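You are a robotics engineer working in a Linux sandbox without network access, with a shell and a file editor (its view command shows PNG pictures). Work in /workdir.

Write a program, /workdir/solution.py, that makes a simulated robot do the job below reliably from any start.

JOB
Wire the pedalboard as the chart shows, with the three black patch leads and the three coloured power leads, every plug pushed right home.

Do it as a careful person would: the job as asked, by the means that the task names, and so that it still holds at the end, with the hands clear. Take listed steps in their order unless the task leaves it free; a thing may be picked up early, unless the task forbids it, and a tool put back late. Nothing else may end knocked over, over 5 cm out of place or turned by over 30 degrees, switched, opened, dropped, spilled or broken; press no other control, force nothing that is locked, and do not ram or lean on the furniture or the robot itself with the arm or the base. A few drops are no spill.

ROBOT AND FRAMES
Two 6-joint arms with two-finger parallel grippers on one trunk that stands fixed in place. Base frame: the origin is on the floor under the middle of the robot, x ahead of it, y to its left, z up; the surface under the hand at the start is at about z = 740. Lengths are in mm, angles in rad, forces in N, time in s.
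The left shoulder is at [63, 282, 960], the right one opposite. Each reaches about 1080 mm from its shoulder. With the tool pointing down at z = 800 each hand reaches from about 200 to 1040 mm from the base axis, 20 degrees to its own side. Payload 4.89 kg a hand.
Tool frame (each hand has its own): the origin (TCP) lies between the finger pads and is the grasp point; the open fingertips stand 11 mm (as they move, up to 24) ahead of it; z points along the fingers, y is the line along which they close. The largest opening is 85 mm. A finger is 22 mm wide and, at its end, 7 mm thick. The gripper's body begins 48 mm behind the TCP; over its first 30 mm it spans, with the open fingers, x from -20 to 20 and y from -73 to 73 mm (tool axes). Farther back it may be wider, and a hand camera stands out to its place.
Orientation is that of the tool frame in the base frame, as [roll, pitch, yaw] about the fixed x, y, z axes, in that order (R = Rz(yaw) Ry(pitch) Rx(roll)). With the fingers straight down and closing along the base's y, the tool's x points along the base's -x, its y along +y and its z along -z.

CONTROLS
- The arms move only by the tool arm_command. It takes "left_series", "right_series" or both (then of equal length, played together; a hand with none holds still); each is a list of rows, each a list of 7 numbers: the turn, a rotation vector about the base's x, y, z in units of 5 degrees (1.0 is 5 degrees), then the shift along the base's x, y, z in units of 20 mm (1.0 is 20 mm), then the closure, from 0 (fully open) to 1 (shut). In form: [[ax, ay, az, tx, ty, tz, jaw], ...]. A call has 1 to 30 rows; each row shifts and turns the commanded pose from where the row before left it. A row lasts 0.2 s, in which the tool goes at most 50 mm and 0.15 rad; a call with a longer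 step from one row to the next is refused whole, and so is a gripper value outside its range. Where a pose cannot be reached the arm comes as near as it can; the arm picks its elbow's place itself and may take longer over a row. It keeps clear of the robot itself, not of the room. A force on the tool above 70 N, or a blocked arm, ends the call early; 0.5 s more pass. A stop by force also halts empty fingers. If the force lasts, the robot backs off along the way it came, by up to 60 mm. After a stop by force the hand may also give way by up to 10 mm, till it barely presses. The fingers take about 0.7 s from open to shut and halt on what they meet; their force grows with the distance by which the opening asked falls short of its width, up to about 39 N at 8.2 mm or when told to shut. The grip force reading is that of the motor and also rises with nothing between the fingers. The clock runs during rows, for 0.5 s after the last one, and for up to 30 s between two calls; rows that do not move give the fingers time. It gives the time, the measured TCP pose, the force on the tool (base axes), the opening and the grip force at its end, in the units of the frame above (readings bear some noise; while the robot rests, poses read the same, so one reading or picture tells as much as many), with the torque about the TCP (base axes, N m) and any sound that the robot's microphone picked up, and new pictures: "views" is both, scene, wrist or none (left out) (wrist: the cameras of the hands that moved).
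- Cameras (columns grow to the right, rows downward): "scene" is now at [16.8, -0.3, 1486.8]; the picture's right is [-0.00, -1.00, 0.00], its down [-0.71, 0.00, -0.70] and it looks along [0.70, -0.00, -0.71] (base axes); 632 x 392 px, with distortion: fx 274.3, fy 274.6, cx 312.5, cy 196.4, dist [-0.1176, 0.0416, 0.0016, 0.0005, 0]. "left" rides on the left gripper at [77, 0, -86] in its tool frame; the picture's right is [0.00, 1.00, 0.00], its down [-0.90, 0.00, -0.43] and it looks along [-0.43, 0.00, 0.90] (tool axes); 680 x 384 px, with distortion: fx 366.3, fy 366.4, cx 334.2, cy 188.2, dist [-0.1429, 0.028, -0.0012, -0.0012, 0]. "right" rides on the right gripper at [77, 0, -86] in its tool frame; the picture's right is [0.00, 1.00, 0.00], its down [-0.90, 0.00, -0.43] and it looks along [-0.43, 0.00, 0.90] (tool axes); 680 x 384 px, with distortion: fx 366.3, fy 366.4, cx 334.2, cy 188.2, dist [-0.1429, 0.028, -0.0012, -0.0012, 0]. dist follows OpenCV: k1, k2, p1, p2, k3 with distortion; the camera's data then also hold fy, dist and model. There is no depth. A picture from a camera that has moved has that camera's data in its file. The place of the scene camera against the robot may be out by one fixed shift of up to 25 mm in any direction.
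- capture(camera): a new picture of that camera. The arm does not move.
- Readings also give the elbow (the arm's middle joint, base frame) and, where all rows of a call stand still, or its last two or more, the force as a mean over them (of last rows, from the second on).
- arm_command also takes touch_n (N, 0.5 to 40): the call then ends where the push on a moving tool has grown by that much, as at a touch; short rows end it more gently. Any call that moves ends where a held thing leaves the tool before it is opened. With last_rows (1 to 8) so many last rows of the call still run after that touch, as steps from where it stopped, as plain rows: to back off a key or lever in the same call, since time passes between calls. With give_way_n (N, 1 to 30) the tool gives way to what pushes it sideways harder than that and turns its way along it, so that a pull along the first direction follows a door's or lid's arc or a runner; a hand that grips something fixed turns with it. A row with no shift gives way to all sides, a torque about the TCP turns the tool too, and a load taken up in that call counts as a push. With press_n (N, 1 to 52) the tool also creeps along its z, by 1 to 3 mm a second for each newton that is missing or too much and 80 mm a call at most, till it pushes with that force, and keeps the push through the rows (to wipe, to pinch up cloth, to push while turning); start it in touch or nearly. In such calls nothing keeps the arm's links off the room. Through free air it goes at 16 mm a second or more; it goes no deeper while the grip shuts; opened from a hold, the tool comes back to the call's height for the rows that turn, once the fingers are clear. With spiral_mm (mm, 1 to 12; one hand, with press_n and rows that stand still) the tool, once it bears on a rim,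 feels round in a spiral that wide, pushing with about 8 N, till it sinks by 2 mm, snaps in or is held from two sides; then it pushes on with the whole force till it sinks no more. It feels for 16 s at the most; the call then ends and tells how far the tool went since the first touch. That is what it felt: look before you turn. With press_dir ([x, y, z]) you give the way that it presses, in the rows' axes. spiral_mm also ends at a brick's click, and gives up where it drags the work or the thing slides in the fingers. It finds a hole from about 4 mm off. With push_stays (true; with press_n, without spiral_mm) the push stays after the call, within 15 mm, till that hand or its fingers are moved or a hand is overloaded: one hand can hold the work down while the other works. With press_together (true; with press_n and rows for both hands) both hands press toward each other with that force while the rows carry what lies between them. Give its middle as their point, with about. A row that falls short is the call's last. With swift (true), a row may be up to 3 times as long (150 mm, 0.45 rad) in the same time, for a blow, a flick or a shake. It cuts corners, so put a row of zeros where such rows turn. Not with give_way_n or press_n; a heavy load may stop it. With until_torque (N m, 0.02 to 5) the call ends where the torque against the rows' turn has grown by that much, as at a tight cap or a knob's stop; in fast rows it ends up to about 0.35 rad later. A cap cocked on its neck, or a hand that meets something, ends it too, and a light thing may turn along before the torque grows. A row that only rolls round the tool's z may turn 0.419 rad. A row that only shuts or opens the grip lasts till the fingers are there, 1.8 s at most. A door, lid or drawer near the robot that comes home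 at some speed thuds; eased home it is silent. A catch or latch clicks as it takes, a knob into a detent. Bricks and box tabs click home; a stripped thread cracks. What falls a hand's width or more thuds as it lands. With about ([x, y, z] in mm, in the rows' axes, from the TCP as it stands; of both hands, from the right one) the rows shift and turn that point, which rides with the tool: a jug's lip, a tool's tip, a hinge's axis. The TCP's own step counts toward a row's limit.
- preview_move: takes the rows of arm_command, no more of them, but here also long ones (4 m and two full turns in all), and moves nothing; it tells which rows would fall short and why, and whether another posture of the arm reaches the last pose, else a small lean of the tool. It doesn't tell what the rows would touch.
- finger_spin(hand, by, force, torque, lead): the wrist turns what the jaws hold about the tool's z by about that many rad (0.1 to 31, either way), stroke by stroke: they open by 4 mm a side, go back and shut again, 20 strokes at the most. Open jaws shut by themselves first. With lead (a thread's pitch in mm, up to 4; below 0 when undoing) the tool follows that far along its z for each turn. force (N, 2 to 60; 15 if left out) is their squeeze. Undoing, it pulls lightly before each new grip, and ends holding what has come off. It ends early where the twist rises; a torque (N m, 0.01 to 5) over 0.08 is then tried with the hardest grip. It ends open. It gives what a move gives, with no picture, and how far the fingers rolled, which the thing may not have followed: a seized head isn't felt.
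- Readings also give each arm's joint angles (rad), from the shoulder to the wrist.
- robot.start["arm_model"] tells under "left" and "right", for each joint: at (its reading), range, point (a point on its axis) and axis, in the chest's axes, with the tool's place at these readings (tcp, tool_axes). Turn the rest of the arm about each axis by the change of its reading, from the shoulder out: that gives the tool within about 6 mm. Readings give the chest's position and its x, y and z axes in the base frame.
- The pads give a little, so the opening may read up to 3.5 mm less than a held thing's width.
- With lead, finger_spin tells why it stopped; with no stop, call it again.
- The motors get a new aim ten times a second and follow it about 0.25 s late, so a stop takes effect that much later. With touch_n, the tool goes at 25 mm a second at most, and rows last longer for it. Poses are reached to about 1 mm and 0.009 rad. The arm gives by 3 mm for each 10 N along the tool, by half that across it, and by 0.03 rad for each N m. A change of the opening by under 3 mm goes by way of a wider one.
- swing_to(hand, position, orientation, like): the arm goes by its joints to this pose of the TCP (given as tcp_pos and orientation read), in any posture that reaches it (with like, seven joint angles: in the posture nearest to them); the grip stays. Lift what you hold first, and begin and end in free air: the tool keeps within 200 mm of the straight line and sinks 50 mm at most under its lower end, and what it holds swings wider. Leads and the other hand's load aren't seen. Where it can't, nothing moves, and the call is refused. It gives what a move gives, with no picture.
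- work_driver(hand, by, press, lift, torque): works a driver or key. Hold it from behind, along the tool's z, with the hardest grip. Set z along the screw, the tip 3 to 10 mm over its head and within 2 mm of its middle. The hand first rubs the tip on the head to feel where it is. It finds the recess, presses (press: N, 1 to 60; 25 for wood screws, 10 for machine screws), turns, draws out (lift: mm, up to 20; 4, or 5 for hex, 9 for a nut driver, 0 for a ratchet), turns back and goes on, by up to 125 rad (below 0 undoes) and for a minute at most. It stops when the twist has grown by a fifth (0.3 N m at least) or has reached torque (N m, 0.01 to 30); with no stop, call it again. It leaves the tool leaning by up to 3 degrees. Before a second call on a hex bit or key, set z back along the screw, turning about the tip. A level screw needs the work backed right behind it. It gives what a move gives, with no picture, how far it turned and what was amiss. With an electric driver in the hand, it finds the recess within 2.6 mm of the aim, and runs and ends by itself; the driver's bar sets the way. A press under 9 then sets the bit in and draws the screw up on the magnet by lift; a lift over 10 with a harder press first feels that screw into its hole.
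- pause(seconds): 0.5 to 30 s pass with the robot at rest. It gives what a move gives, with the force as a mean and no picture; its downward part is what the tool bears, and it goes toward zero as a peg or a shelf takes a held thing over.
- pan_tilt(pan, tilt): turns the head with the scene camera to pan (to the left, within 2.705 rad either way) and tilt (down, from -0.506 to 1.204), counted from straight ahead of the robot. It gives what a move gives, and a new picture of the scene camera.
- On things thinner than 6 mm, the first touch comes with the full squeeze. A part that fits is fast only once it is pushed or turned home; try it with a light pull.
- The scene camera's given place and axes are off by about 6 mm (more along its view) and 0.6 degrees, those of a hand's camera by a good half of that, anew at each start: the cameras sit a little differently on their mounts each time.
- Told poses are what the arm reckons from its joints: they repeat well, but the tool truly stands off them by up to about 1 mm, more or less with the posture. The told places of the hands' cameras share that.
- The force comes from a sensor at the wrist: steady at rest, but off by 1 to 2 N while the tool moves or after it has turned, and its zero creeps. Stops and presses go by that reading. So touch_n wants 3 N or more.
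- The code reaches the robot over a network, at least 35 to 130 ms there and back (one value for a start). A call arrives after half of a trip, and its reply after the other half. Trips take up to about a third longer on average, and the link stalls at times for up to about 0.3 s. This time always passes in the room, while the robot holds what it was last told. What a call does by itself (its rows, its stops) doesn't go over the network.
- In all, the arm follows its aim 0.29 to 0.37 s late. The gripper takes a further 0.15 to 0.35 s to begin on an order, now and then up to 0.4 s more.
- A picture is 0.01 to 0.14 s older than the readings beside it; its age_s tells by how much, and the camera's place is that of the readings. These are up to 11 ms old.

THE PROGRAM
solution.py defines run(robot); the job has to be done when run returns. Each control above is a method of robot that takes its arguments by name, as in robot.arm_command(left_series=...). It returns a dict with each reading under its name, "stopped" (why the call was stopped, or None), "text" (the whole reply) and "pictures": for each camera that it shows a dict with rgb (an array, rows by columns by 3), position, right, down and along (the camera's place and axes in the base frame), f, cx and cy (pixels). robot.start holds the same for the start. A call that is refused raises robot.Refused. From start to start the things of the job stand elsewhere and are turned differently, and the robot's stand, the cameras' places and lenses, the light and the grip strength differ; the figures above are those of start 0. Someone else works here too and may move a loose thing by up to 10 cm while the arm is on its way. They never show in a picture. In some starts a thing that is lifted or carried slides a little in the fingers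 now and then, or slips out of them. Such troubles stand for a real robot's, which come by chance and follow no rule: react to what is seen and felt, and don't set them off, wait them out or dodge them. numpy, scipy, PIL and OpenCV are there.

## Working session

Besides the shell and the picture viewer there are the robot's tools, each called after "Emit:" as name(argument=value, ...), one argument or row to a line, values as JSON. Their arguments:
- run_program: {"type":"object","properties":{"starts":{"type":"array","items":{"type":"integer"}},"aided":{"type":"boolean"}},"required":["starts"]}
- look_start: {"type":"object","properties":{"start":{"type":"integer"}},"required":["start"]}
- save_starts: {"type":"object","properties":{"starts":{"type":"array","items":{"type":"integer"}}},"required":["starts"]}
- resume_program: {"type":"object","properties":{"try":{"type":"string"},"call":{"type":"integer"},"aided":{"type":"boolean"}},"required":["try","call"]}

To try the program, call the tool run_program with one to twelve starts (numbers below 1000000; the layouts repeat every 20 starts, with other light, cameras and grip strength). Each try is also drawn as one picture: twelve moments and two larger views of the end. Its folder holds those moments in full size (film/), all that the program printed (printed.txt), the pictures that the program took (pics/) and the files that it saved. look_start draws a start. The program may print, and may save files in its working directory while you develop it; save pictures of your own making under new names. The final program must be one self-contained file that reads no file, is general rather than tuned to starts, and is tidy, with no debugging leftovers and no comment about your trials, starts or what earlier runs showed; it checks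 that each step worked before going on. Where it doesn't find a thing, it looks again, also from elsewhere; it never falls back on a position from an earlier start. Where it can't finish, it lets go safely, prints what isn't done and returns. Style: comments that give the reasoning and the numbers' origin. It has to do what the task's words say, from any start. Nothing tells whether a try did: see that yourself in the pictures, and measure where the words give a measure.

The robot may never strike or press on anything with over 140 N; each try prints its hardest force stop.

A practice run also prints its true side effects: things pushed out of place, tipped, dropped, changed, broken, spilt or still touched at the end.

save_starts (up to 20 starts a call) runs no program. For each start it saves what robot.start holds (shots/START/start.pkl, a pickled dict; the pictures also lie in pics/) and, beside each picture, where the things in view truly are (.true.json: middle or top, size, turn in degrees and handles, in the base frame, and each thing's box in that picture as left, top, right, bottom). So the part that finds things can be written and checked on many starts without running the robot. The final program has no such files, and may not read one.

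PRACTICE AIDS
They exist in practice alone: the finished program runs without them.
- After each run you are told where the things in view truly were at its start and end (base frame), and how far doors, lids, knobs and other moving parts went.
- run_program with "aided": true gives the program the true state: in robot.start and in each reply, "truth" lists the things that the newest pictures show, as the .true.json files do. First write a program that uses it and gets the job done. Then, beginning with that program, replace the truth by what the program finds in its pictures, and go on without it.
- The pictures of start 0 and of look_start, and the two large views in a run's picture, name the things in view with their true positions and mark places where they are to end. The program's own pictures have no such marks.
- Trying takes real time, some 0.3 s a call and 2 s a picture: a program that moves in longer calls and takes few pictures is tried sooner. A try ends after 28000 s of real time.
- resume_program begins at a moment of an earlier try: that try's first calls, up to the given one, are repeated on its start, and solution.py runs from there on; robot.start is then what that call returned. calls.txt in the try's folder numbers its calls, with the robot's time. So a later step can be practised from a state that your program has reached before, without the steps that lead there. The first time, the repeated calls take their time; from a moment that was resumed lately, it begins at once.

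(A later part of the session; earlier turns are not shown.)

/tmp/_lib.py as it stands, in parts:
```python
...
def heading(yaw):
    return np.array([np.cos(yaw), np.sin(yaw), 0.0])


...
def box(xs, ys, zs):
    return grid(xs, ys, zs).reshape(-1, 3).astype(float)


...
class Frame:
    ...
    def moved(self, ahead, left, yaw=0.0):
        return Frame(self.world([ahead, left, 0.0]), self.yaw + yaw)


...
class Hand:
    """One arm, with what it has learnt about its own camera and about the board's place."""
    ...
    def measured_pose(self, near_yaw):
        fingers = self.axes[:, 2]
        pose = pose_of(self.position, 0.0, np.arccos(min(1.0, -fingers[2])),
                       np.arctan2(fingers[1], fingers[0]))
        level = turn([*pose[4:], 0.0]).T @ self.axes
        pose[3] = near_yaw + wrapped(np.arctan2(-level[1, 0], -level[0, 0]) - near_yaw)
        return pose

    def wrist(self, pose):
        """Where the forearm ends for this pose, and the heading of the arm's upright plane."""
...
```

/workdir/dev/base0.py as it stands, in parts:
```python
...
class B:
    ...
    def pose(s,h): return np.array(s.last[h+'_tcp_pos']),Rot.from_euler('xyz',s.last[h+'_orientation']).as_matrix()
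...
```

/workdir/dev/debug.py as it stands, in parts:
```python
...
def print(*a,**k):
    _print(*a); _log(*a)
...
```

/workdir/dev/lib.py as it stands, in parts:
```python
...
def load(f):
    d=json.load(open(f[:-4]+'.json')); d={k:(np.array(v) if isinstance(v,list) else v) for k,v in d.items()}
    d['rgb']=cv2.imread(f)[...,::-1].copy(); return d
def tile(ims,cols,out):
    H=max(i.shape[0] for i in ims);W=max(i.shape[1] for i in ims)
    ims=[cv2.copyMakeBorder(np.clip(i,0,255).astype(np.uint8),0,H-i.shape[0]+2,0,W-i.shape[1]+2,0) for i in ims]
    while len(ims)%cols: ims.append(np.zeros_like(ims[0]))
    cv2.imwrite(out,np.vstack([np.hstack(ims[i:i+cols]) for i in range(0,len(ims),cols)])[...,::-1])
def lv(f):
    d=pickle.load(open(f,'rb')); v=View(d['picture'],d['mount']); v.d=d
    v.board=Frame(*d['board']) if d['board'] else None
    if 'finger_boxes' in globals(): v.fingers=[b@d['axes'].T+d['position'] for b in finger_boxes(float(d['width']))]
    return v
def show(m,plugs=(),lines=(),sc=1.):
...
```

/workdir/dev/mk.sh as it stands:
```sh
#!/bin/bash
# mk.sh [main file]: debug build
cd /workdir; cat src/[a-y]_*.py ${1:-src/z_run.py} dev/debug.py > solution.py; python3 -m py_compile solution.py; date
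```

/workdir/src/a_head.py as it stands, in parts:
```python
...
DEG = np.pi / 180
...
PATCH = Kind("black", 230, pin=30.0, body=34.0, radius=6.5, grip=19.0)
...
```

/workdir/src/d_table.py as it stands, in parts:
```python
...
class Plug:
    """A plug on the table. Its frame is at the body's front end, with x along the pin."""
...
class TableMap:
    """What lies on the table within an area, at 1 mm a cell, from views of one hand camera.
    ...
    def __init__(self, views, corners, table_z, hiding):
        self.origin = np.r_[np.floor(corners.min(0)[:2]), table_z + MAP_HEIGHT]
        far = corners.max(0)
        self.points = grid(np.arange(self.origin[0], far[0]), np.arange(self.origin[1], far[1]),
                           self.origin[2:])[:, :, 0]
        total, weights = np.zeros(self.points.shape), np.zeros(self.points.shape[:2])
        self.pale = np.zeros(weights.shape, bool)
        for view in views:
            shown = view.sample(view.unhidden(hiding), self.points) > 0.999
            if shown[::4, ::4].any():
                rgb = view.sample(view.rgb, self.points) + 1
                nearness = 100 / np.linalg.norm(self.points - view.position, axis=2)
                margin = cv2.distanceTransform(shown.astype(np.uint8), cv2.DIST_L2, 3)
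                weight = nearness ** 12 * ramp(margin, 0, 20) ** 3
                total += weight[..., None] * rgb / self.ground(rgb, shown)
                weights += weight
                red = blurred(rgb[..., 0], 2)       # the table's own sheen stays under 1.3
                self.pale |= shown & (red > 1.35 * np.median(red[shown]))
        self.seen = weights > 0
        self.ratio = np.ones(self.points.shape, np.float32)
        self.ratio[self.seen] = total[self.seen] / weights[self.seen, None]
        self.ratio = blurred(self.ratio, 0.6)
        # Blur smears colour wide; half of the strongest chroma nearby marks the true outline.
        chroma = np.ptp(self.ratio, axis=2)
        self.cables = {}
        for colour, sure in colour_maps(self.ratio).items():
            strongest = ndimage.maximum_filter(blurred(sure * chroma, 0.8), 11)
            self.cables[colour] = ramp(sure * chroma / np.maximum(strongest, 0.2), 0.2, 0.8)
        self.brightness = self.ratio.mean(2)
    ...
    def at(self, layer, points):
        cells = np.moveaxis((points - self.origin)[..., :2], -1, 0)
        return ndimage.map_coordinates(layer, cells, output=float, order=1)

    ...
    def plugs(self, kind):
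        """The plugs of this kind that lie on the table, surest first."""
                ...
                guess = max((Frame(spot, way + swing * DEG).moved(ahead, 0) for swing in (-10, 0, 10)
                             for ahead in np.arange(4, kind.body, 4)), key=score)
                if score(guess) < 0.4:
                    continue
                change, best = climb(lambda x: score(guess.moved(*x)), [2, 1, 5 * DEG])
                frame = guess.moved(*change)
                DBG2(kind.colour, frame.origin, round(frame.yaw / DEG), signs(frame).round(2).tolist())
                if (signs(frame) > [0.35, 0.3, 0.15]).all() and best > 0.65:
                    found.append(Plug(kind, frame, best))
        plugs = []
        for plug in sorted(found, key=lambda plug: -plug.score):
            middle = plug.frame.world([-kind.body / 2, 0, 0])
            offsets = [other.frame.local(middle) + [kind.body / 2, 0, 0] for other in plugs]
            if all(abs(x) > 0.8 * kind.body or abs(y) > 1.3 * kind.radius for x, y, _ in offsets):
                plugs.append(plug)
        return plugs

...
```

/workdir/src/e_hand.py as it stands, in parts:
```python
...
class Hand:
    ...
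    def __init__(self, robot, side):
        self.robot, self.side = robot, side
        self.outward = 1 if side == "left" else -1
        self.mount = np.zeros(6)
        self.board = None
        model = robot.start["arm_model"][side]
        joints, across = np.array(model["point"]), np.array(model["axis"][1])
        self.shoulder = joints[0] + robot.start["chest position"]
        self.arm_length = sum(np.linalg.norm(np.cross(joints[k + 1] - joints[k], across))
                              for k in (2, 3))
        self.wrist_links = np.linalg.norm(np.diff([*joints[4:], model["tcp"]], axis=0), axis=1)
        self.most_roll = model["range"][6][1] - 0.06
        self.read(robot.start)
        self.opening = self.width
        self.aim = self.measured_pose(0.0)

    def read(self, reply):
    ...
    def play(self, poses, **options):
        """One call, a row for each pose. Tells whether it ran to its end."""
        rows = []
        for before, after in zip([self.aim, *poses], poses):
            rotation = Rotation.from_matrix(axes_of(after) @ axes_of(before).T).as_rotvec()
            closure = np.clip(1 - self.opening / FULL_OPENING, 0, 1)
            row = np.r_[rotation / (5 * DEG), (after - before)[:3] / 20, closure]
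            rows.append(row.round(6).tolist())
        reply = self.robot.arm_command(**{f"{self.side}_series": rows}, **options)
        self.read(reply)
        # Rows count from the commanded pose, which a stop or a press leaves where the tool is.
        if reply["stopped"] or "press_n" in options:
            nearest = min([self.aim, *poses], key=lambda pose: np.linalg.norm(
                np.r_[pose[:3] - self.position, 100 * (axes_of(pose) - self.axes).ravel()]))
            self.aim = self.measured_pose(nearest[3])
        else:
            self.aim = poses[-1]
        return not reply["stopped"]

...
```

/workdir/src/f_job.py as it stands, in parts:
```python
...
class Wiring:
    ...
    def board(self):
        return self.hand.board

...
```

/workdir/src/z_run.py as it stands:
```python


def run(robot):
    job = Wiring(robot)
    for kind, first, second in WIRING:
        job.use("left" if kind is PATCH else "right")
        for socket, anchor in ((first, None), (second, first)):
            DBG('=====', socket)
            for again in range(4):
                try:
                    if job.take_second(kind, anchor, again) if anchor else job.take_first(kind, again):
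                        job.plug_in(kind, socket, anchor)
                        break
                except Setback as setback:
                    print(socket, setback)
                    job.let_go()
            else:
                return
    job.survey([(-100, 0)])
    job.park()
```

```bash
cd /workdir && cat src/f_job.py
```

```text
# ---------------------------------------------------------------- the job

CARRY = 60.0            # fingertips over the table: clears the plugs that are in, which reach 51
LANE = -190.0           # leads are led along this x, outside the patch loops, which reach -160
PARKED = {"left": pose_of([450, 320, 1080], 0.0), "right": pose_of([450, -400, 1080], 0.0)}


class Setback(Exception):
    """A step didn't work; it is tried again after a fresh look."""


class Wiring:
    def __init__(self, robot):
        self.robot = robot
        self.hands = {side: Hand(robot, side) for side in PARKED}
        self.hand = self.hands["right"]
        self.plugged = {}                                       # socket: kind of its lead
        self.tall = {side: np.zeros((0, 3)) for side in PARKED}     # points under tall things

    @property
    def board(self):
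        return self.hand.board

    def above(self, x, y, height=CARRY, yaw=None):
        """The upright pose with the fingertips at this place in the board's frame."""
        return pose_of(self.board.world([x, y, height + FINGERTIP]),
                       self.board.yaw if yaw is None else yaw)

    def raised(self, height=CARRY):
        """The present pose, with the fingertips at least that high."""
        pose = self.hand.aim.copy()
        table = self.board.origin[2] if self.board else TABLE_Z
        pose[2] = max(pose[2], table + height + FINGERTIP)
        return pose

    # ------------------------------------------------------------ getting to know the place

    def use(self, side):
        """Work with this hand from now on, the other one being out of its way."""
        if self.hand.side != side:
            self.park()
            self.hand = self.hands[side]
            self.locate_board()

    def park(self):
        self.hand.move(self.raised(130), PARKED[self.hand.side])

    def glimpse_board(self):
        """The board's rough place from the head camera, which looks round if need be."""
        pan, tilt = self.robot.start["head pan, tilt"]
        for aside, lower in ((0, 0), (0.3, 0.1), (-0.3, 0.1), (0, -0.2)):
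            reply = self.robot.pan_tilt(pan=pan + aside, tilt=tilt + lower)
            board = find_board(View(reply["pictures"]["scene"]))
            if board:
                return board
        raise Setback("the pedalboard isn't in sight")

    def locate_board(self):
        """Fit the board's place and the hand camera's mount to views from several directions."""
        hand = self.hand
        self.park()
        rough = self.glimpse_board()
        hand.opening = 20.0
        board = find_board(hand.look(viewing_pose(rough.world([110, 70, 60]), 400, rough.yaw,
                                                  20 * DEG)))
        if board is None:
            raise Setback("the hand camera doesn't find the pedalboard")
        pictures, mount = [], hand.mount
        # Turns about two axes tell a shift of the camera from a shift of the board.
        for y, yaw, lean in ((100, 0, 45), (40, 45, 35), (0, 0, 8), (-20, -45, 35), (-100, 0, 45)):
            pose = viewing_pose(board.world([0, y, SOCKET_HEIGHT + 15]), 190,
                                board.yaw + yaw * DEG, lean * DEG)
            pictures.append(hand.look(pose).picture)
            fitted = fit_sockets(pictures, board, mount, True)
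            if fitted is None:
                raise Setback("the views of the sockets don't agree")
            board, mount = fitted
        hand.board, hand.mount = board, mount

    def hiding(self):
        """Boxes round the board and the plugs in it, which hide the table."""
        parts = [box([BOARD_FRONT, BOARD_BACK], [-BOARD_HALF_WIDTH, BOARD_HALF_WIDTH],
                     [0, PEDAL_FOOT]),
                 box([0, PEDAL_DEPTH + 4], [-224, 224], [PEDAL_FOOT, PEDAL_TOP + 2])]
        for name, kind in self.plugged.items():
            parts.append(box([-kind.body - 4, 0], [-8, 8], [-8, 8])
                         + [0, SOCKET_Y[name], SOCKET_HEIGHT])
        return [self.board.world(part) for part in parts]

    def survey(self, spots, height=370):
        """A map of the table round these spots (x, y in the board's frame), from high views."""
        hand, board = self.hand, self.board
        if hand.aim[2] < self.raised()[2] - 1:
            hand.move(self.raised())
        hand.opening = FULL_OPENING
        views, targets = [], board.world([[x, y, 0] for x, y in spots])
        for target in targets:
            # The fingers hide the picture's far third, so aim beyond the spot; lean as reach needs.
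            for lean in np.arange(-12, 30, 4) * DEG:
                pose = viewing_pose(target + [0.19 * height, 0, 0], height, 0.0, lean)
                pose[1] = np.clip(pose[1], PARKED["right"][1], PARKED["left"][1])
                if hand.reaches(pose):
                    break
            views.append(hand.look(self.raised(130), pose))
        corners = np.vstack([targets - [220, 400, 0], targets + [220, 400, 0]])
        return TableMap(views, corners, board.origin[2], self.hiding())

    def survey_side(self, again):
        """The table beside the board on this hand's side, and the tall things there."""
        side, board = self.hand.side, self.board
        y = (330 if side == "left" else -380) - 60 * (again % 2) * self.hand.outward
        table = self.survey([(x + 40 * (again % 3), y) for x in (-180, 20, 220)])
        # A chart leans back over its foot, which is 190 mm deep and may be hidden.
        tall = [table.cards() + behind * heading(board.yaw) for behind in (0, 60, 120, 180)]
        if side == "left":
            tall.append(table.wall(board))
        tall = np.vstack(tall)
        x, y, _ = board.local(tall).T
        self.tall[side] = tall[(x > BOARD_BACK) | (abs(y) > 450)]
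        return table

    # ------------------------------------------------------------ picking up

    def has_room(self, pose):
        """Whether the arm reaches this pose and keeps off the board, the charts and the wall."""
        hand, axes = self.hand, axes_of(pose)
        if not (hand.reaches(pose) and hand.reaches(shifted(pose, CARRY * UP))):
            return False
        # The nearly shut gripper's outline: height over the fingertips, half length, half width.
        outline = np.vstack([box([-x, 0, x], [-y, 0, y], [FINGERTIP - height]) for height, x, y in (
            (0, 11, 17), (5, 11, 24), (28, 14, 30), (36, 14, 44), (55, 20, 58), (72, 20, 66))])
        x, y, z = self.board.local(outline @ axes.T + pose[:3]).T
        over = (x > BOARD_FRONT - 4) & (x < BOARD_BACK + 4)
        if (over & (abs(y) < np.where(z < PEDAL_FOOT + 4, BOARD_HALF_WIDTH + 4, 228))
                & (z < PEDAL_TOP + 6)).any():
            return False
        # The gripper's body, the camera and the forearm's end, each with its radius and 10 mm more.
        parts = [(pose[:3] - 60 * axes[:, 2], 78), (pose[:3] + axes @ CAMERA_AT, 50),
                 (hand.wrist(pose)[0], 72)]
        tall = np.vstack(list(self.tall.values()))[:, :2]
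        return all((np.linalg.norm(tall - middle[:2], axis=1) > radius).all()
                   for middle, radius in parts)

    def grip_pose(self, frame, yaws, tilts):
        """The least tilted pose that has room, with the fingertips at frame's origin, or None."""
        for tilt in tilts:
            for yaw in yaws:
                for toward in (yaw + np.pi / 2, yaw - np.pi / 2):
                    pose = pose_of(frame.origin, yaw, tilt * DEG, toward)
                    pose = shifted(pose, -(FINGERTIP - MAP_HEIGHT) * axes_of(pose)[:, 2])
                    if self.has_room(pose):
                        return pose
        return None

    def plug_pose(self, plug):
        frame = plug.frame.moved(-plug.kind.grip, 0)
        yaw = wrapped(frame.yaw)
        # The wrist lacks 20 degrees of a full turn; shutting fingers turn a plug that little.
        yaws = [yaw + whole + slack * DEG for slack in (0, -6, 6, -11, 11)
                for whole in (0, -2 * np.pi * np.sign(yaw)) if not slack or abs(yaw) > 2]
        return self.grip_pose(frame, yaws, (0, 3, 6, 10, 15, 20))

    def close_look(self, pose):
        """A map of what lies under pose, from where the fingertips just don't hide it."""
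        hand = self.hand
        hover = shifted(pose, -45 * axes_of(pose)[:, 2])
        over = hover.copy()
        over[2] = max(hover[2], min(hand.aim[2], hover[2] + 80))
        view = hand.look(over, hover)
        corners = pose[:3] + box([-90, 90], [-90, 90], [0])
        return TableMap([view], corners, self.board.origin[2], self.hiding())

    def pinch(self, pose):
        """Feel down to the table and shut the fingers. Gives how far over it they stopped."""
        hand, down = self.hand, axes_of(pose)[:, 2]
        hand.move(shifted(pose, -20 * down), speed=100)
        hand.move(shifted(pose, -8 * down), shifted(pose, 4 * down), speed=[25, 8], touch=4)
        height = hand.position[2] - pose[2]
        hand.grip(0.0)
        DBG('pinch', height, hand.width)
        return height

    def pick(self, plug):
        """Grip the plug's body. Tells whether it lies deep enough in the fingers to be pushed."""
        hand, kind = self.hand, plug.kind
        hand.opening = 2 * kind.radius + 6.5
        table = self.close_look(self.plug_pose(plug))
        same = [seen for seen in table.plugs(kind)
                if np.linalg.norm(seen.frame.origin - plug.frame.origin) < 10
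                and abs(wrapped(seen.frame.yaw - plug.frame.yaw)) < 20 * DEG]
        pose = self.plug_pose(same[0]) if same else None
        if pose is None:
            raise Setback("the plug is no longer where it was seen")
        DBG('pick', same[0].frame.origin, same[0].frame.origin - plug.frame.origin, round(same[0].frame.yaw / DEG), round(same[0].score, 2), table.crowding(same[0].frame.moved(-kind.grip, 0), kind.radius)); TRUE('plug', pose[:3])
        height = self.pinch(pose)
        if hand.width < 3:
            raise Setback("the fingers shut on nothing")
        return height < 2.5 and abs(hand.width - 2 * kind.radius) < 1.5

    def set_down(self, pose):
        """Carry what is held to over pose, lower it onto the table and let go."""
        hand = self.hand
        low = pose.copy()
        low[2] = self.board.origin[2] + FINGERTIP
        hand.move(self.raised(), pose, shifted(low, 15 * UP), speed=100)
        hand.move(shifted(low, 0.5 * UP), speed=15, touch=4)
        self.let_go()

    def let_go(self):
        self.hand.grip(self.hand.width + 5)
        self.hand.move(self.raised(), speed=100)

    def drag_cable(self, table, line, colour, best, goal):
        """Grip a cable at a free place near index best of its line; take it to goal(place)."""
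        hand = self.hand

        def pose_at(frame):
            yaw = wrapped(2 * frame.yaw) / 2
            return self.grip_pose(frame, (yaw, yaw - np.pi * np.sign(yaw)), (0, 4, 8))

        frames = {index: Frame(line[index], np.arctan2(*(line[index + 2] - line[index - 2])[1::-1]))
                  for index in range(3, len(line) - 3)}
        stretch = box(np.arange(-10, 10.1), [0], [0])
        free = [index for index, frame in frames.items()
                if table.at(table.cables[colour], frame.world(stretch)).mean() > 0.6
                and table.crowding(frame, 4) < 8 and pose_at(frame) is not None]
        if not free:
            raise Setback(f"no free stretch of the {colour} cable is within reach")
        frame = frames[min(free, key=lambda index: abs(index - best))]
        hand.opening = 14.0
        near = self.close_look(pose_at(frame))
        layer = blurred(near.cables[colour], 2)
        change, score = climb(lambda x: near.at(layer, frame.moved(0, *x).world(stretch)).mean(),
                              [2, 8 * DEG])
        frame = frame.moved(0, *change)
        pose = pose_at(frame)
        DBG('cable', frame.origin, change, score)
        if score < 0.35 or abs(change[0]) > 8 or pose is None:
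            raise Setback("the cable is no longer where it was seen")
        self.pinch(pose)
        self.set_down(self.above(*goal(self.board.local(frame.origin)), yaw=pose[3]))

    def clear_spot(self, table, anchor):
        """A bare place before the board, near the hand and within a plugged lead's reach."""
        board = self.board
        spots = box(np.arange(-240, -130, 10), np.arange(-360, 341, 10), [0])
        free = cv2.distanceTransform((table.seen & (table.taken < 0.5)).astype(np.uint8),
                                     cv2.DIST_L2, 3)
        cost = (np.linalg.norm(spots - board.local(self.hand.position), axis=1)
                + 12 * np.maximum(0, 55 - table.at(free, board.world(spots))))
        if anchor:
            kind = self.plugged[anchor]
            span = np.linalg.norm(spots - [-kind.body - SLEEVE, SOCKET_Y[anchor], 0], axis=1)
            cost += 100 * np.maximum(0, span - 0.8 * kind.cable)
        return spots[cost.argmin(), :2]

    def choose(self, table, plugs, near):
        """Of these plugs the one that is best to grip, or None if there is no room at any."""
        options = []
        for plug in plugs:
            pose = self.plug_pose(plug)
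            crowding = table.crowding(plug.frame.moved(-plug.kind.grip, 0), plug.kind.radius)
            DBG('option', self.board.local(plug.frame.origin)[:2], round(wrapped(plug.frame.yaw - self.board.yaw) / DEG), round(plug.score, 2), round(crowding), None if pose is None else round(np.linalg.norm(pose[4:]) / DEG))
            if pose is not None:
                way = np.linalg.norm(plug.frame.origin - near)
                options.append((way + 6 * crowding + 15 * np.linalg.norm(pose[4:]) / DEG, plug))
        return min(options, key=lambda option: option[0])[1] if options else None

    def line_of(self, table, plug):
        return table.trace(plug.tail(), plug.frame.yaw + np.pi, plug.kind.colour, plug.kind.cable)

    def take_first(self, kind, again):
        """Get one plug of a loose lead into the fingers. False if the lead was only moved."""
        board, outward = self.board, self.hand.outward
        table = self.survey_side(again)
        plugs = table.plugs(kind)
        if not plugs:
            raise Setback(f"no {kind.colour} plug is in sight")
        plug = self.choose(table, plugs, board.world([LANE, 0, 0]))
        farthest = max(board.local(seen.frame.origin)[0] for seen in plugs)
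        if plug is None or (kind is not PATCH and farthest > 70):
            line = self.line_of(table, plug or plugs[0])
            self.drag_cable(table, line, kind.colour, len(line) // 2,
                            lambda place: (max(place[0] - farthest - 40, -250), outward * 350))
            return False
        if self.pick(plug):
            return True
        self.set_down(self.above(*self.clear_spot(table, None)))
        return False

    def take_second(self, kind, anchor, again):
        """Get the loose plug of the lead in socket anchor into the fingers."""
        board = self.board
        y = np.clip(SOCKET_Y[anchor] + self.hand.outward * 0.5 * kind.cable, -200, 200)
        table = self.survey([(-230, y), (-70, y)])
        end = board.world([-kind.body - SLEEVE, SOCKET_Y[anchor], 0])
        plugs = [plug for plug in table.plugs(kind)
                 if np.linalg.norm(plug.tail() - end) < kind.cable + 10]
        if not plugs:
            raise Setback(f"the other {kind.colour} plug isn't in sight")
        plug = min(plugs, key=lambda plug: np.linalg.norm(self.line_of(table, plug)[-1] - end))
        if self.choose(table, [plug], end) is None:
            raise Setback("no room")
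        if self.pick(plug):
            return True
        self.set_down(self.above(*self.clear_spot(table, anchor)))
        return False

    # ------------------------------------------------------------ plugging in

    def plug_in(self, kind, socket, anchor):
        hand, board = self.hand, self.board
        x, y, _ = board.local(hand.position)
        hand.look(self.raised(), speed=100); TRUE('plug', hand.position)
        way = []
        if anchor is None and x > LANE + 60 and abs(y) > 200:
            way.append(self.above(LANE, np.sign(y) * 330, yaw=hand.aim[3]))
        standoff = -(kind.grip + kind.pin + 8)
        way.append(self.above(LANE if anchor is None else standoff - 30, SOCKET_Y[socket]))
        level = SOCKET_HEIGHT - kind.radius
        way += [self.above(standoff - 5, SOCKET_Y[socket]), self.above(standoff, SOCKET_Y[socket], level)]
        view = hand.look(*way, speed=120); TRUE('plug', hand.position)
        hole = find_socket(view, board, socket, 4)
        DBG('hole', None if hole is None else board.local(hole) - [0, SOCKET_Y[socket], SOCKET_HEIGHT])
        hand.move(self.above(standoff + 14, SOCKET_Y[socket], level), speed=10, touch=5)
        DBG('gap', board.local(hand.position)[0] + kind.grip)
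        hand.play([hand.aim] * 10, press_n=22, press_dir=heading(board.yaw).tolist())
        DBG('gap', board.local(hand.position)[0] + kind.grip)
        hand.look(); TRUE('plug', hand.position)
        hand.move(shifted(hand.aim, -1.5 * heading(board.yaw)))
        hand.grip(2 * kind.radius + 5)
        hand.look(self.raised(90)); TRUE('plug', socket_at(board, socket))
        self.plugged[socket] = kind
```

```bash
cd /workdir && cut -c1-220 runs/008_start7/log.txt | grep -v sockets | tail -75
```

```text
   # option [ -8.  261.7] 5 1.15 9 None
   # option [ 83.3 344.6] -27 1.14 22 0
   # option [-10.9 296.1] 6 1.1 8 0
   # option [120.4 458.9] 33 1.08 9 0
   # option [ 92.1 498.6] 40 1.08 38 20
> 13 t=38.2 r=59 arm l n=9  p=[749.2, 327.9, 812.0] F=[0.5, 0.8, 0.2] w=20.0 g=0.0  
   # view 10
   # pick [823.4 327.  742.8] [5.9 0.5 0. ] -1 0.97 335.5584669369364
   # true [([813.0, 327.0, 746.0], -1.0, 90), ([812.0, 293.0, 746.0], -1.0, 90)]
> 14 t=39.4 r=61 arm l n=2  p=[755.5, 328.7, 787.4] F=[0.2, 0.3, 0.0] w=20.0 g=0.2  
> 15 t=42.5 r=63 arm l n=11 {'touch_n': 4} p=[755.3, 328.8, 764.1] F=[0.0, -0.6, 1.0] w=20.0 g=0.0 stopped in row 11 (left hand): the force on the tool changed by as much as was asked; the  
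> 16 t=43.9 r=66 arm l n=1  p=[755.3, 328.8, 764.1] F=[0.1, -0.8, 0.6] w=4.4 g=24.9  
   # pinch 2.3184749765656534 4.4
> 17 t=46.8 r=73 arm l n=11  p=[674.4, 386.9, 776.3] F=[0.2, -0.6, 0.2] w=4.4 g=24.3  
> 18 t=48.7 r=77 arm l n=5 {'touch_n': 4} p=[675.0, 386.6, 764.0] F=[0.1, -0.3, 1.0] w=4.4 g=24.3 stopped in row 5 (left hand): the force on the tool changed by as much as was asked; the c 
> 19 t=50.4 r=79 arm l n=1  p=[675.0, 386.6, 764.0] F=[0.4, 0.1, -0.4] w=8.8 g=0.1  
> 20 t=51.6 r=81 arm l n=3  p=[675.0, 386.8, 821.8] F=[-0.2, 0.3, -1.0] w=8.8 g=0.0  
> 21 t=53.7 r=83 arm l n=7  p=[726.7, 315.0, 996.9] F=[-0.1, 0.1, 0.0] w=85.2 g=0.1  
   # view 11
> 22 t=55.7 r=86 arm l n=7  p=[872.4, 298.3, 996.9] F=[0.1, -0.1, -0.2] w=85.2 g=0.1  {'left hand out of reach, approached as far as the arm can': 'row 5 (row 5: joint 3 at its end (1 is at the shoulder); short by 14.0 m
   # view 12
> 23 t=57.6 r=89 arm l n=6  p=[952.5, 276.3, 952.5] F=[0.2, -0.7, -1.4] w=85.2 g=0.0  
   # view 13
   # option [-94.5 341.7] 2 1.17 0 0
   # option [ 97.4 374.3] -29 1.16 29 0
   # option [-90.8 302.1] -2 1.15 2 0
   # option [ 84.3 345.1] -27 1.12 8 0
   # option [121.6 460.4] 33 1.1 41 0
   # option [ 92.7 500. ] 40 1.09 57 20
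> 24 t=63.3 r=98 arm l n=11  p=[665.8, 349.9, 805.2] F=[0.1, -0.1, 0.2] w=20.0 g=0.1  
   # view 14
   # pick [744.9 340.8 742.8] [ 6.1 -0.6  0. ] -8 1.08 349.48927878011256
   # true [([733.0, 343.0, 747.0], -8.0, 90)]
> 25 t=64.5 r=99 arm l n=2  p=[672.2, 348.9, 780.3] F=[0.3, 0.1, -0.4] w=20.0 g=0.2  
> 26 t=66.7 r=101 arm l n=11 {'touch_n': 4} p=[672.1, 349.0, 763.4] F=[0.2, 0.3, 0.3] w=20.0 g=0.0 stopped in row 8 (left hand): the force on the tool changed by as much as was asked; the c 
> 27 t=68.2 r=103 arm l n=1  p=[672.0, 349.1, 763.5] F=[-0.1, 0.0, 0.1] w=4.0 g=24.8  
   # pinch 1.618474976565608 4.0
> 28 t=70.8 r=108 arm l n=10  p=[662.7, 287.2, 776.8] F=[0.0, 0.3, -0.6] w=4.0 g=24.9  
> 29 t=72.8 r=113 arm l n=5 {'touch_n': 4} p=[662.8, 286.9, 763.4] F=[-0.5, -0.8, 0.8] w=4.0 g=25.0 stopped in row 5 (left hand): the force on the tool changed by as much as was asked; the c 
> 30 t=74.0 r=115 arm l n=1  p=[662.8, 286.9, 763.5] F=[-0.6, -1.0, 1.0] w=8.4 g=0.1  
> 31 t=75.3 r=116 arm l n=3  p=[662.6, 287.2, 822.3] F=[-0.7, -0.5, -0.4] w=8.4 g=0.1  
> 32 t=77.4 r=119 arm l n=7  p=[774.3, 320.8, 997.3] F=[-0.8, -0.3, 0.5] w=85.2 g=0.0  
   # view 15
> 33 t=79.5 r=123 arm l n=7  p=[886.2, 320.4, 995.1] F=[-1.0, -0.4, 0.2] w=85.2 g=0.1  {'left hand out of reach, approached as far as the arm can': 'row 5 (row 5: joint 3 at its end (1 is at the shoulder); short by 32.0 
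   # view 16
> 34 t=81.4 r=125 arm l n=6  p=[969.9, 321.0, 943.5] F=[-0.3, -0.9, -0.3] w=85.2 g=0.1  
   # view 17
   # option [ 97.3 373.6] -30 1.13 25 0
   # option [ 84.3 344.5] -27 1.11 9 0
   # option [ 92.7 499. ] 41 1.09 17 20
   # option [121.  459.3] 33 1.04 33 0
   # option [-108.8  320.4] 25 1.03 2 0
   # option [-94.6 236.2] -2 0.92 57 0
> 35 t=87.1 r=134 arm l n=12  p=[636.0, 357.0, 808.3] F=[-1.7, -0.4, -0.4] w=19.2 g=0.1  
   # view 18
RETURN the plug is no longer where it was seen
> 36 t=88.4 r=135 arm l n=1  p=[636.1, 357.0, 808.3] F=[-1.3, -0.1, -0.8] w=24.4 g=0.1  
> 37 t=89.3 r=136 arm l n=1  p=[635.7, 356.9, 822.4] F=[-1.2, -0.6, -0.7] w=24.4 g=0.1  
> 38 t=91.2 r=139 arm l n=6  p=[618.7, 320.0, 999.1] F=[-0.4, -0.1, 0.4] w=85.2 g=0.1  
   # view 19
> 39 t=93.2 r=141 arm l n=7  p=[818.4, 297.7, 998.3] F=[-0.7, -0.1, 0.5] w=85.2 g=0.1  
   # view 20
> 40 t=94.9 r=144 arm l n=5  p=[929.4, 275.9, 972.8] F=[-0.3, -0.5, -0.5] w=85.2 g=0.0  
   # view 21
   # option [ 83.3 345.3] -27 1.15 18 0
   # option [ 96.4 374.4] -30 1.15 45 0
   # option [121.  459.7] 32 1.14 20 0
   # option [ 92.6 499.7] 40 1.13 45 20
   # option [-109.1  320.6] 25 0.93 0 0
   # option [-95.1 236.3] -2 0.91 41 0
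> 41 t=100.1 r=151 arm l n=11  p=[635.5, 356.5, 807.2] F=[-1.1, -0.4, -0.3] w=18.8 g=0.1  
   # view 22
RETURN the plug is no longer where it was seen
> 42 t=101.2 r=152 arm l n=1  p=[635.6, 356.5, 807.2] F=[-0.7, -0.2, -0.1] w=24.0 g=0.1  
> 43 t=102.1 r=153 arm l n=1  p=[636.2, 356.4, 822.4] F=[-0.9, -1.1, -1.0] w=24.0 g=0.0  
```

```bash
cd /workdir && for s in 2 4 12; do echo == $s; cut -c1-200 runs/008_start$s/log.txt | grep -v '^>' | grep -v sockets | grep -v option| tail -32 | tr '\n' ' '; echo; done
```

```text
== 2
   # board [(1.08, array([643., -29., 740.])), (1.08, array([644., -29., 740.])), (1.08, array([643., -30., 740.]))]    # view 1    # board [(1.18, array([678., -24., 740.])), (1.18, array([678., -24., 740.]))]    # view 2    # view 3    # view 4    # view 5    # view 6    # ===== RETURN    # view 7    # view 8    # view 9    # view 10 RETURN the plug is no longer where it was seen    # view 11    # view 12    # view 13    # view 14 RETURN the plug is no longer where it was seen    # view 15    # view 16    # view 17    # view 18 RETURN the plug is no longer where it was seen    # view 19    # view 20    # view 21    # view 22 RETURN the plug is no longer where it was seen 
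== 4
   # board [(1.26, array([704.,  38., 740.])), (1.26, array([704.,  38., 740.])), (1.26, array([704.,  38., 740.])), (0.96, array([1094.,   64.,  740.])), (0.96, array([1094.,   64.,  740.]))]    # view 1    # board [(1.28, array([719.,  58., 740.])), (1.28, array([719.,  58., 740.]))]    # view 2    # view 3    # view 4    # view 5    # view 6    # ===== RETURN    # view 7    # view 8    # view 9    # view 10 RETURN the plug is no longer where it was seen    # view 11    # view 12    # view 13    # view 14 RETURN the plug is no longer where it was seen    # view 15    # view 16    # view 17    # view 18 RETURN the plug is no longer where it was seen    # view 19    # view 20    # view 21    # view 22 RETURN the plug is no longer where it was seen 
== 12
   # view 1    # board [(1.14, array([766., -36., 740.])), (1.14, array([766., -36., 740.]))]    # view 2    # view 3    # view 4    # view 5    # view 6    # ===== RETURN    # view 7    # view 8    # view 9    # view 10    # pick [761.5 418.5 744.3] [ 7.  -1.5  0. ] 0 1.1 370.3283478438862    # true [([751.0, 451.0, 746.0], -1.0, 90), ([750.0, 417.0, 746.0], -1.0, 90)]    # pinch 1.9316906582656657 4.0    # view 11    # view 12    # view 13    # view 14    # pick [737.2 269.7 744.3] [ 6.4 -0.3  0. ] -4 1.05 345.16341264826195    # true [([726.0, 269.0, 746.0], -4.0, 90)]    # pinch 1.9316906582656657 4.0    # view 15    # view 16    # view 17    # view 18 RETURN the plug is no longer where it was seen    # view 19    # view 20    # view 21    # view 22 RETURN the plug is no longer where it was seen 
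```

```bash
cd /workdir && for s in 7 2 4 12; do grep '^>' runs/008_start$s/log.txt | head -13 | cut -c1-420 | tail -6; echo; done; python3 - <<'E'
import pickle
d=pickle.load(open('/workdir/shots/0/start.pkl','rb'))
import pprint; pprint.pprint(d['arm_model']['left'],width=200)
E
```

```text
> 8 t=19.8 r=27 arm l n=9  p=[758.8, 53.3, 864.9] F=[1.8, 0.1, 1.3] w=19.6 g=0.1  
> 9 t=23.7 r=33 arm l n=9  p=[720.0, -60.5, 854.2] F=[1.1, -0.7, -0.7] w=19.6 g=0.1  
> 10 t=28.6 r=42 arm l n=12  p=[694.0, 320.5, 997.7] F=[0.3, -0.3, 0.2] w=85.2 g=0.1  
> 11 t=30.8 r=44 arm l n=7  p=[874.2, 320.6, 997.0] F=[-0.5, 0.2, 0.7] w=85.2 g=0.1  {'left hand out of reach, approached as far as the arm can': 'row 6 (row 6: joint 3 at its end (1 is at the shoulder); short by 18.0 mm and 0.0 rad)'}
> 12 t=32.4 r=47 arm l n=5  p=[956.1, 321.1, 977.3] F=[0.6, -0.6, 0.0] w=85.2 g=0.1  {'left hand out of reach, approached as far as the arm can': 'row 4 (row 4: joint 3 at its end (1 is at the shoulder); short by 31.0 mm and 0.087 rad)'}
> 13 t=38.2 r=59 arm l n=9  p=[749.2, 327.9, 812.0] F=[0.5, 0.8, 0.2] w=20.0 g=0.0  

> 8 t=19.6 r=27 arm l n=9  p=[643.8, 5.9, 866.4] F=[0.0, 2.3, -1.0] w=19.6 g=0.1  
> 9 t=23.6 r=33 arm l n=9  p=[600.1, -106.2, 856.1] F=[-1.1, 1.1, -1.2] w=19.6 g=0.0  
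> 10 t=28.8 r=42 arm l n=14  p=[592.7, 320.7, 1000.4] F=[0.4, -1.0, 0.5] w=85.2 g=0.1  
> 11 t=30.8 r=45 arm l n=7  p=[790.2, 305.6, 999.9] F=[0.6, -0.4, 0.3] w=85.2 g=0.0  
> 12 t=32.7 r=47 arm l n=7  p=[897.1, 286.0, 994.5] F=[0.4, -0.4, 0.3] w=85.2 g=0.1  {'left hand out of reach, approached as far as the arm can': 'row 5 (row 5: joint 3 at its end (1 is at the shoulder); short by 23.0 mm and 0.017 rad)'}
> 13 t=38.2 r=57 arm l n=9  p=[696.8, 288.0, 810.6] F=[0.4, -0.5, 0.6] w=20.1 g=0.0  

> 8 t=21.2 r=28 arm l n=9  p=[682.9, 74.1, 866.7] F=[0.5, 1.5, -0.2] w=20.4 g=0.0  
> 9 t=25.1 r=34 arm l n=9  p=[654.5, -41.7, 855.7] F=[1.9, 2.4, 1.7] w=20.4 g=0.0  
> 10 t=30.1 r=42 arm l n=12  p=[589.3, 318.8, 1001.0] F=[-0.3, -1.8, -0.5] w=85.1 g=0.1  
> 11 t=32.2 r=45 arm l n=7  p=[789.6, 319.4, 999.8] F=[-0.1, -0.9, -0.4] w=85.1 g=0.1  
> 12 t=34.0 r=48 arm l n=7  p=[901.8, 318.9, 995.2] F=[0.5, -0.1, -1.2] w=85.1 g=0.0  {'left hand out of reach, approached as far as the arm can': 'row 5 (row 5: joint 3 at its end (1 is at the shoulder); short by 19.0 mm and 0.017 rad)'}
> 13 t=40.3 r=60 arm l n=12  p=[573.2, 229.1, 811.2] F=[-0.1, -0.6, 0.1] w=19.6 g=0.0  

> 8 t=20.5 r=28 arm l n=9  p=[728.2, -14.6, 864.8] F=[0.4, 0.4, 1.4] w=19.6 g=0.1  
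> 9 t=24.4 r=34 arm l n=9  p=[695.2, -130.3, 855.0] F=[-1.7, 1.4, 0.3] w=19.6 g=0.0  
> 10 t=29.6 r=42 arm l n=14  p=[645.1, 305.1, 998.7] F=[0.0, 0.1, -0.8] w=84.7 g=0.1  
> 11 t=31.7 r=45 arm l n=7  p=[844.2, 294.3, 997.9] F=[-0.4, 0.4, -0.7] w=84.7 g=0.1  
> 12 t=33.5 r=47 arm l n=6  p=[921.2, 287.9, 986.6] F=[-0.7, 0.3, -0.2] w=84.7 g=0.1  {'left hand out of reach, approached as far as the arm can': 'row 4 (row 4: joint 3 at its end (1 is at the shoulder); short by 20.0 mm and 0.035 rad)'}
> 13 t=39.5 r=59 arm l n=11  p=[682.9, 424.9, 813.8] F=[0.3, 0.7, 0.1] w=19.2 g=0.0  

{'at': [-0.01955, -0.01431, 0.0, 1.91969, 1.9052, 1.57045, -0.01937],
 'axis': [[0.0, 0.0, -1.0], [-0.0196, 0.9998, 0.0], [0.0, 0.0, 0.0], [-0.0196, 0.9998, 0.0], [0.0196, -0.9998, 0.0], [0.9998, 0.0196, -0.0002], [0.0002, 0.0003, 1.0]],
 'point': [[60.0, 420.0, 0.0], [62.7, 282.0, 0.0], [62.7, 282.0, 0.0], [54.1, 412.9, 425.0], [424.2, 420.1, 296.2], [426.7, 293.2, 296.2], [526.7, 295.1, 196.2]],
 'range': [[-2.96706, 2.96706], [-1.65806, 1.95477], [0.0, 0.0], [0.03491, 2.86234], [-1.15192, 4.76475], [-2.96706, 2.96706], [-3.05433, 3.05433]],
 'slides': [False, False, False, False, False, False, False],
 'tcp': [526.7, 295.1, 54.1],
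 'tool_axes': [[-1.0, -0.0003, 0.0002], [-0.0003, 1.0, -0.0003], [-0.0002, -0.0003, -1.0]]}
```

```bash
cd /workdir/dev && cat > t6.py <<'E'
from lib import *
class R: start=pickle.load(open('/workdir/shots/7/start.pkl','rb'))
h=Hand(R,'left')
print(h.arm_length,h.wrist_links,h.shoulder)
for s in (7,2,4,12):
  for i in (7,8,9):
    d=pickle.load(open(f'/workdir/runs/008_start{s}/view{i:03d}.pkl','rb'))
    h.position,h.axes=d['position'],d['axes']; p=h.measured_pose(0); w,az=h.wrist(p)
    print(s,i,p[:3],p[3:]/DEG,np.linalg.norm(w-h.shoulder))
E
python3 t6.py; grep -n "reach" ../runs/008_start7/calls.txt | head -3 | cut -c1-900; sed -n 10,12p ../runs/008_start7/calls.txt | cut -c1-700
```

```text
816.8672995711065 [126.97 141.44 142.  ] [ 60.  420.1 960.1]
7 7 [694.  320.5 997.7] [ 0.13 -0.34 12.09] 559.9299414992597
7 8 [874.2 320.6 997. ] [-0.01 -0.2  12.03] 731.1268721125166
7 9 [956.1 321.1 977.3] [ 0.09 -0.09 -3.38] 758.0615564389623
2 7 [ 592.7  320.7 1000.4] [ 0.01  0.09 11.97] 467.34989621211264
2 8 [790.2 305.6 999.9] [-0.1   0.11 11.97] 653.369077368921
2 9 [897.1 286.  994.5] [-0.08 -0.14  6.42] 738.6649244642712
4 7 [ 589.3  318.8 1001. ] [-0.1   0.11 11.86] 464.46703274218845
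4 8 [789.6 319.4 999.8] [-0.1   0.11 11.97] 650.8919272599098
4 9 [901.8 318.9 995.2] [-0.1   0.1   6.42] 739.0908256677916
12 7 [645.1 305.1 998.7] [-0.07 -0.19 11.92] 516.7530636786421
12 8 [844.2 294.3 997.9] [-0.08 -0.07 11.97] 705.8432834129151
12 9 [921.2 287.9 986.6] [-0.15 -0.09  2.18] 746.5185510322685
10 28.6 s arm_command
11 30.8 s arm_command
12 32.4 s arm_command
```

```bash
cd /workdir && python3 - <<'E'
import re
p='src/e_hand.py'; s=open(p).read()
s=s.replace('''        self.wrist_links = np.linalg.norm(np.diff([*joints[4:], model["tcp"]], axis=0), axis=1)
''','''        to_tool = model["tcp"] - joints[5]
        self.wrist_links = (np.linalg.norm(joints[5] - joints[4]),
                            np.linalg.norm(np.cross(to_tool, model["axis"][6])),
                            abs(to_tool @ model["axis"][6]))
''')
s=s.replace('''        # Rows count from the commanded pose, which a stop or a press leaves where the tool is.
        if reply["stopped"] or "press_n" in options:''','''        # Rows count from the commanded pose. A stop, a press or a row that falls short leaves
        # that where the tool is.
        short = np.linalg.norm(self.position - poses[-1][:3]) > 8 or "out of reach" in reply["text"]
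        if reply["stopped"] or short or "press_n" in options:''')
open(p,'w').write(s)
E
cd dev; python3 t6.py | head -4; cat > t7.py <<'E'
from lib import *
import lib
lib.DBG2=print
ims=[]
for s,i in ((7,10),(7,14),(12,10),(12,14)):
    v=lv(f'/workdir/runs/008_start{s}/view{i:03d}.pkl')
    m=TableMap([v],v.d['position']+box([-90,120],[-90,90],[0]),v.board.origin[2],[])
    P=m.plugs(PATCH)
    ims+= [v.rgb[::-1,::-1][:,130:550], show(m,P,sc=1.8)]
tile(ims,4,'/workdir/v/a.png')
E
python3 t7.py
```

```text
816.8672995711065 (np.float64(126.96507393767789), np.float64(100.04158228992787), np.float64(242.04472)) [ 60.  420.1 960.1]
7 7 [694.  320.5 997.7] [ 0.13 -0.34 12.09] 652.7034086682272
7 8 [874.2 320.6 997. ] [-0.01 -0.2  12.03] 817.9603792360995
7 9 [956.1 321.1 977.3] [ 0.09 -0.09 -3.38] 818.3941571097447
black [823.45 327.05 742.78] -1 [0.71, 0.97, 0.84]
black [791.07 326.02 742.78] -173 [0.62, 0.28, -0.0]
black [744.87 340.77 742.78] -8 [0.83, 0.98, 0.71]
black [713.31 343.36 742.78] -182 [0.72, 0.01, -0.02]
black [761.49 418.44 744.27] 0 [0.82, 0.91, 0.95]
black [747.44 419.17 744.27] -190 [0.49, 0.93, 0.57]
black [737.16 269.69 744.27] -4 [0.79, 0.97, 0.81]
black [704.65 270.35 744.27] -178 [0.68, 0.08, -0.03]
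```

View /workdir/v/a.png

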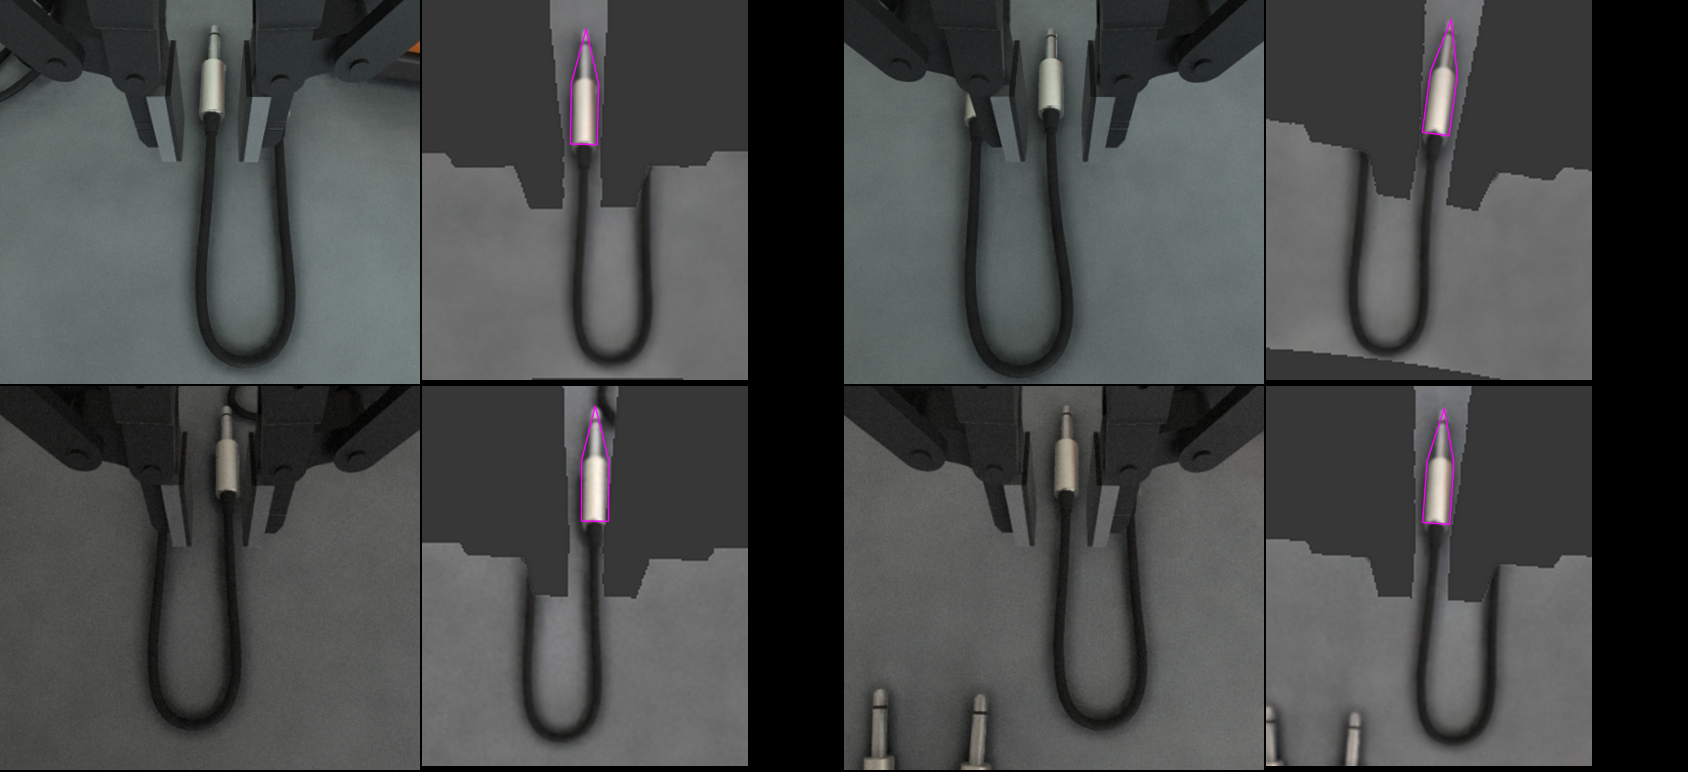

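```bash
cd /workdir && python3 - <<'E'
p='src/d_table.py'; s=open(p).read()
s=s.replace('''        self.pale = np.zeros(weights.shape, bool)
''','''        self.pale = np.zeros(weights.shape, bool)
        eyes = np.zeros(total.shape)
''')
s=s.replace('''                weights += weight
''','''                eyes += weight[..., None] * view.position
                weights += weight
''')
s=s.replace('''        self.ratio = np.ones(self.points.shape, np.float32)
''','''        self.sight = self.points - eyes / np.where(self.seen, weights, 1)[..., None]
        self.ratio = np.ones(self.points.shape, np.float32)
''')
s=s.replace('''                    found.append(Plug(kind, frame, best))
''','''                    # Seen aslant, the body's ends show where its top, not its axis, has them.
                    sight = np.array([self.at(self.sight[..., k], spot[None])[0] for k in range(3)])
                    slant = sight @ heading(frame.yaw) / sight[2]
                    found.append(Plug(kind, frame.moved(0.8 * kind.radius * slant, 0), best))
''')
open(p,'w').write(s)
E
dev/mk.sh
```

```text
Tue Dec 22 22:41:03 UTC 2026
```

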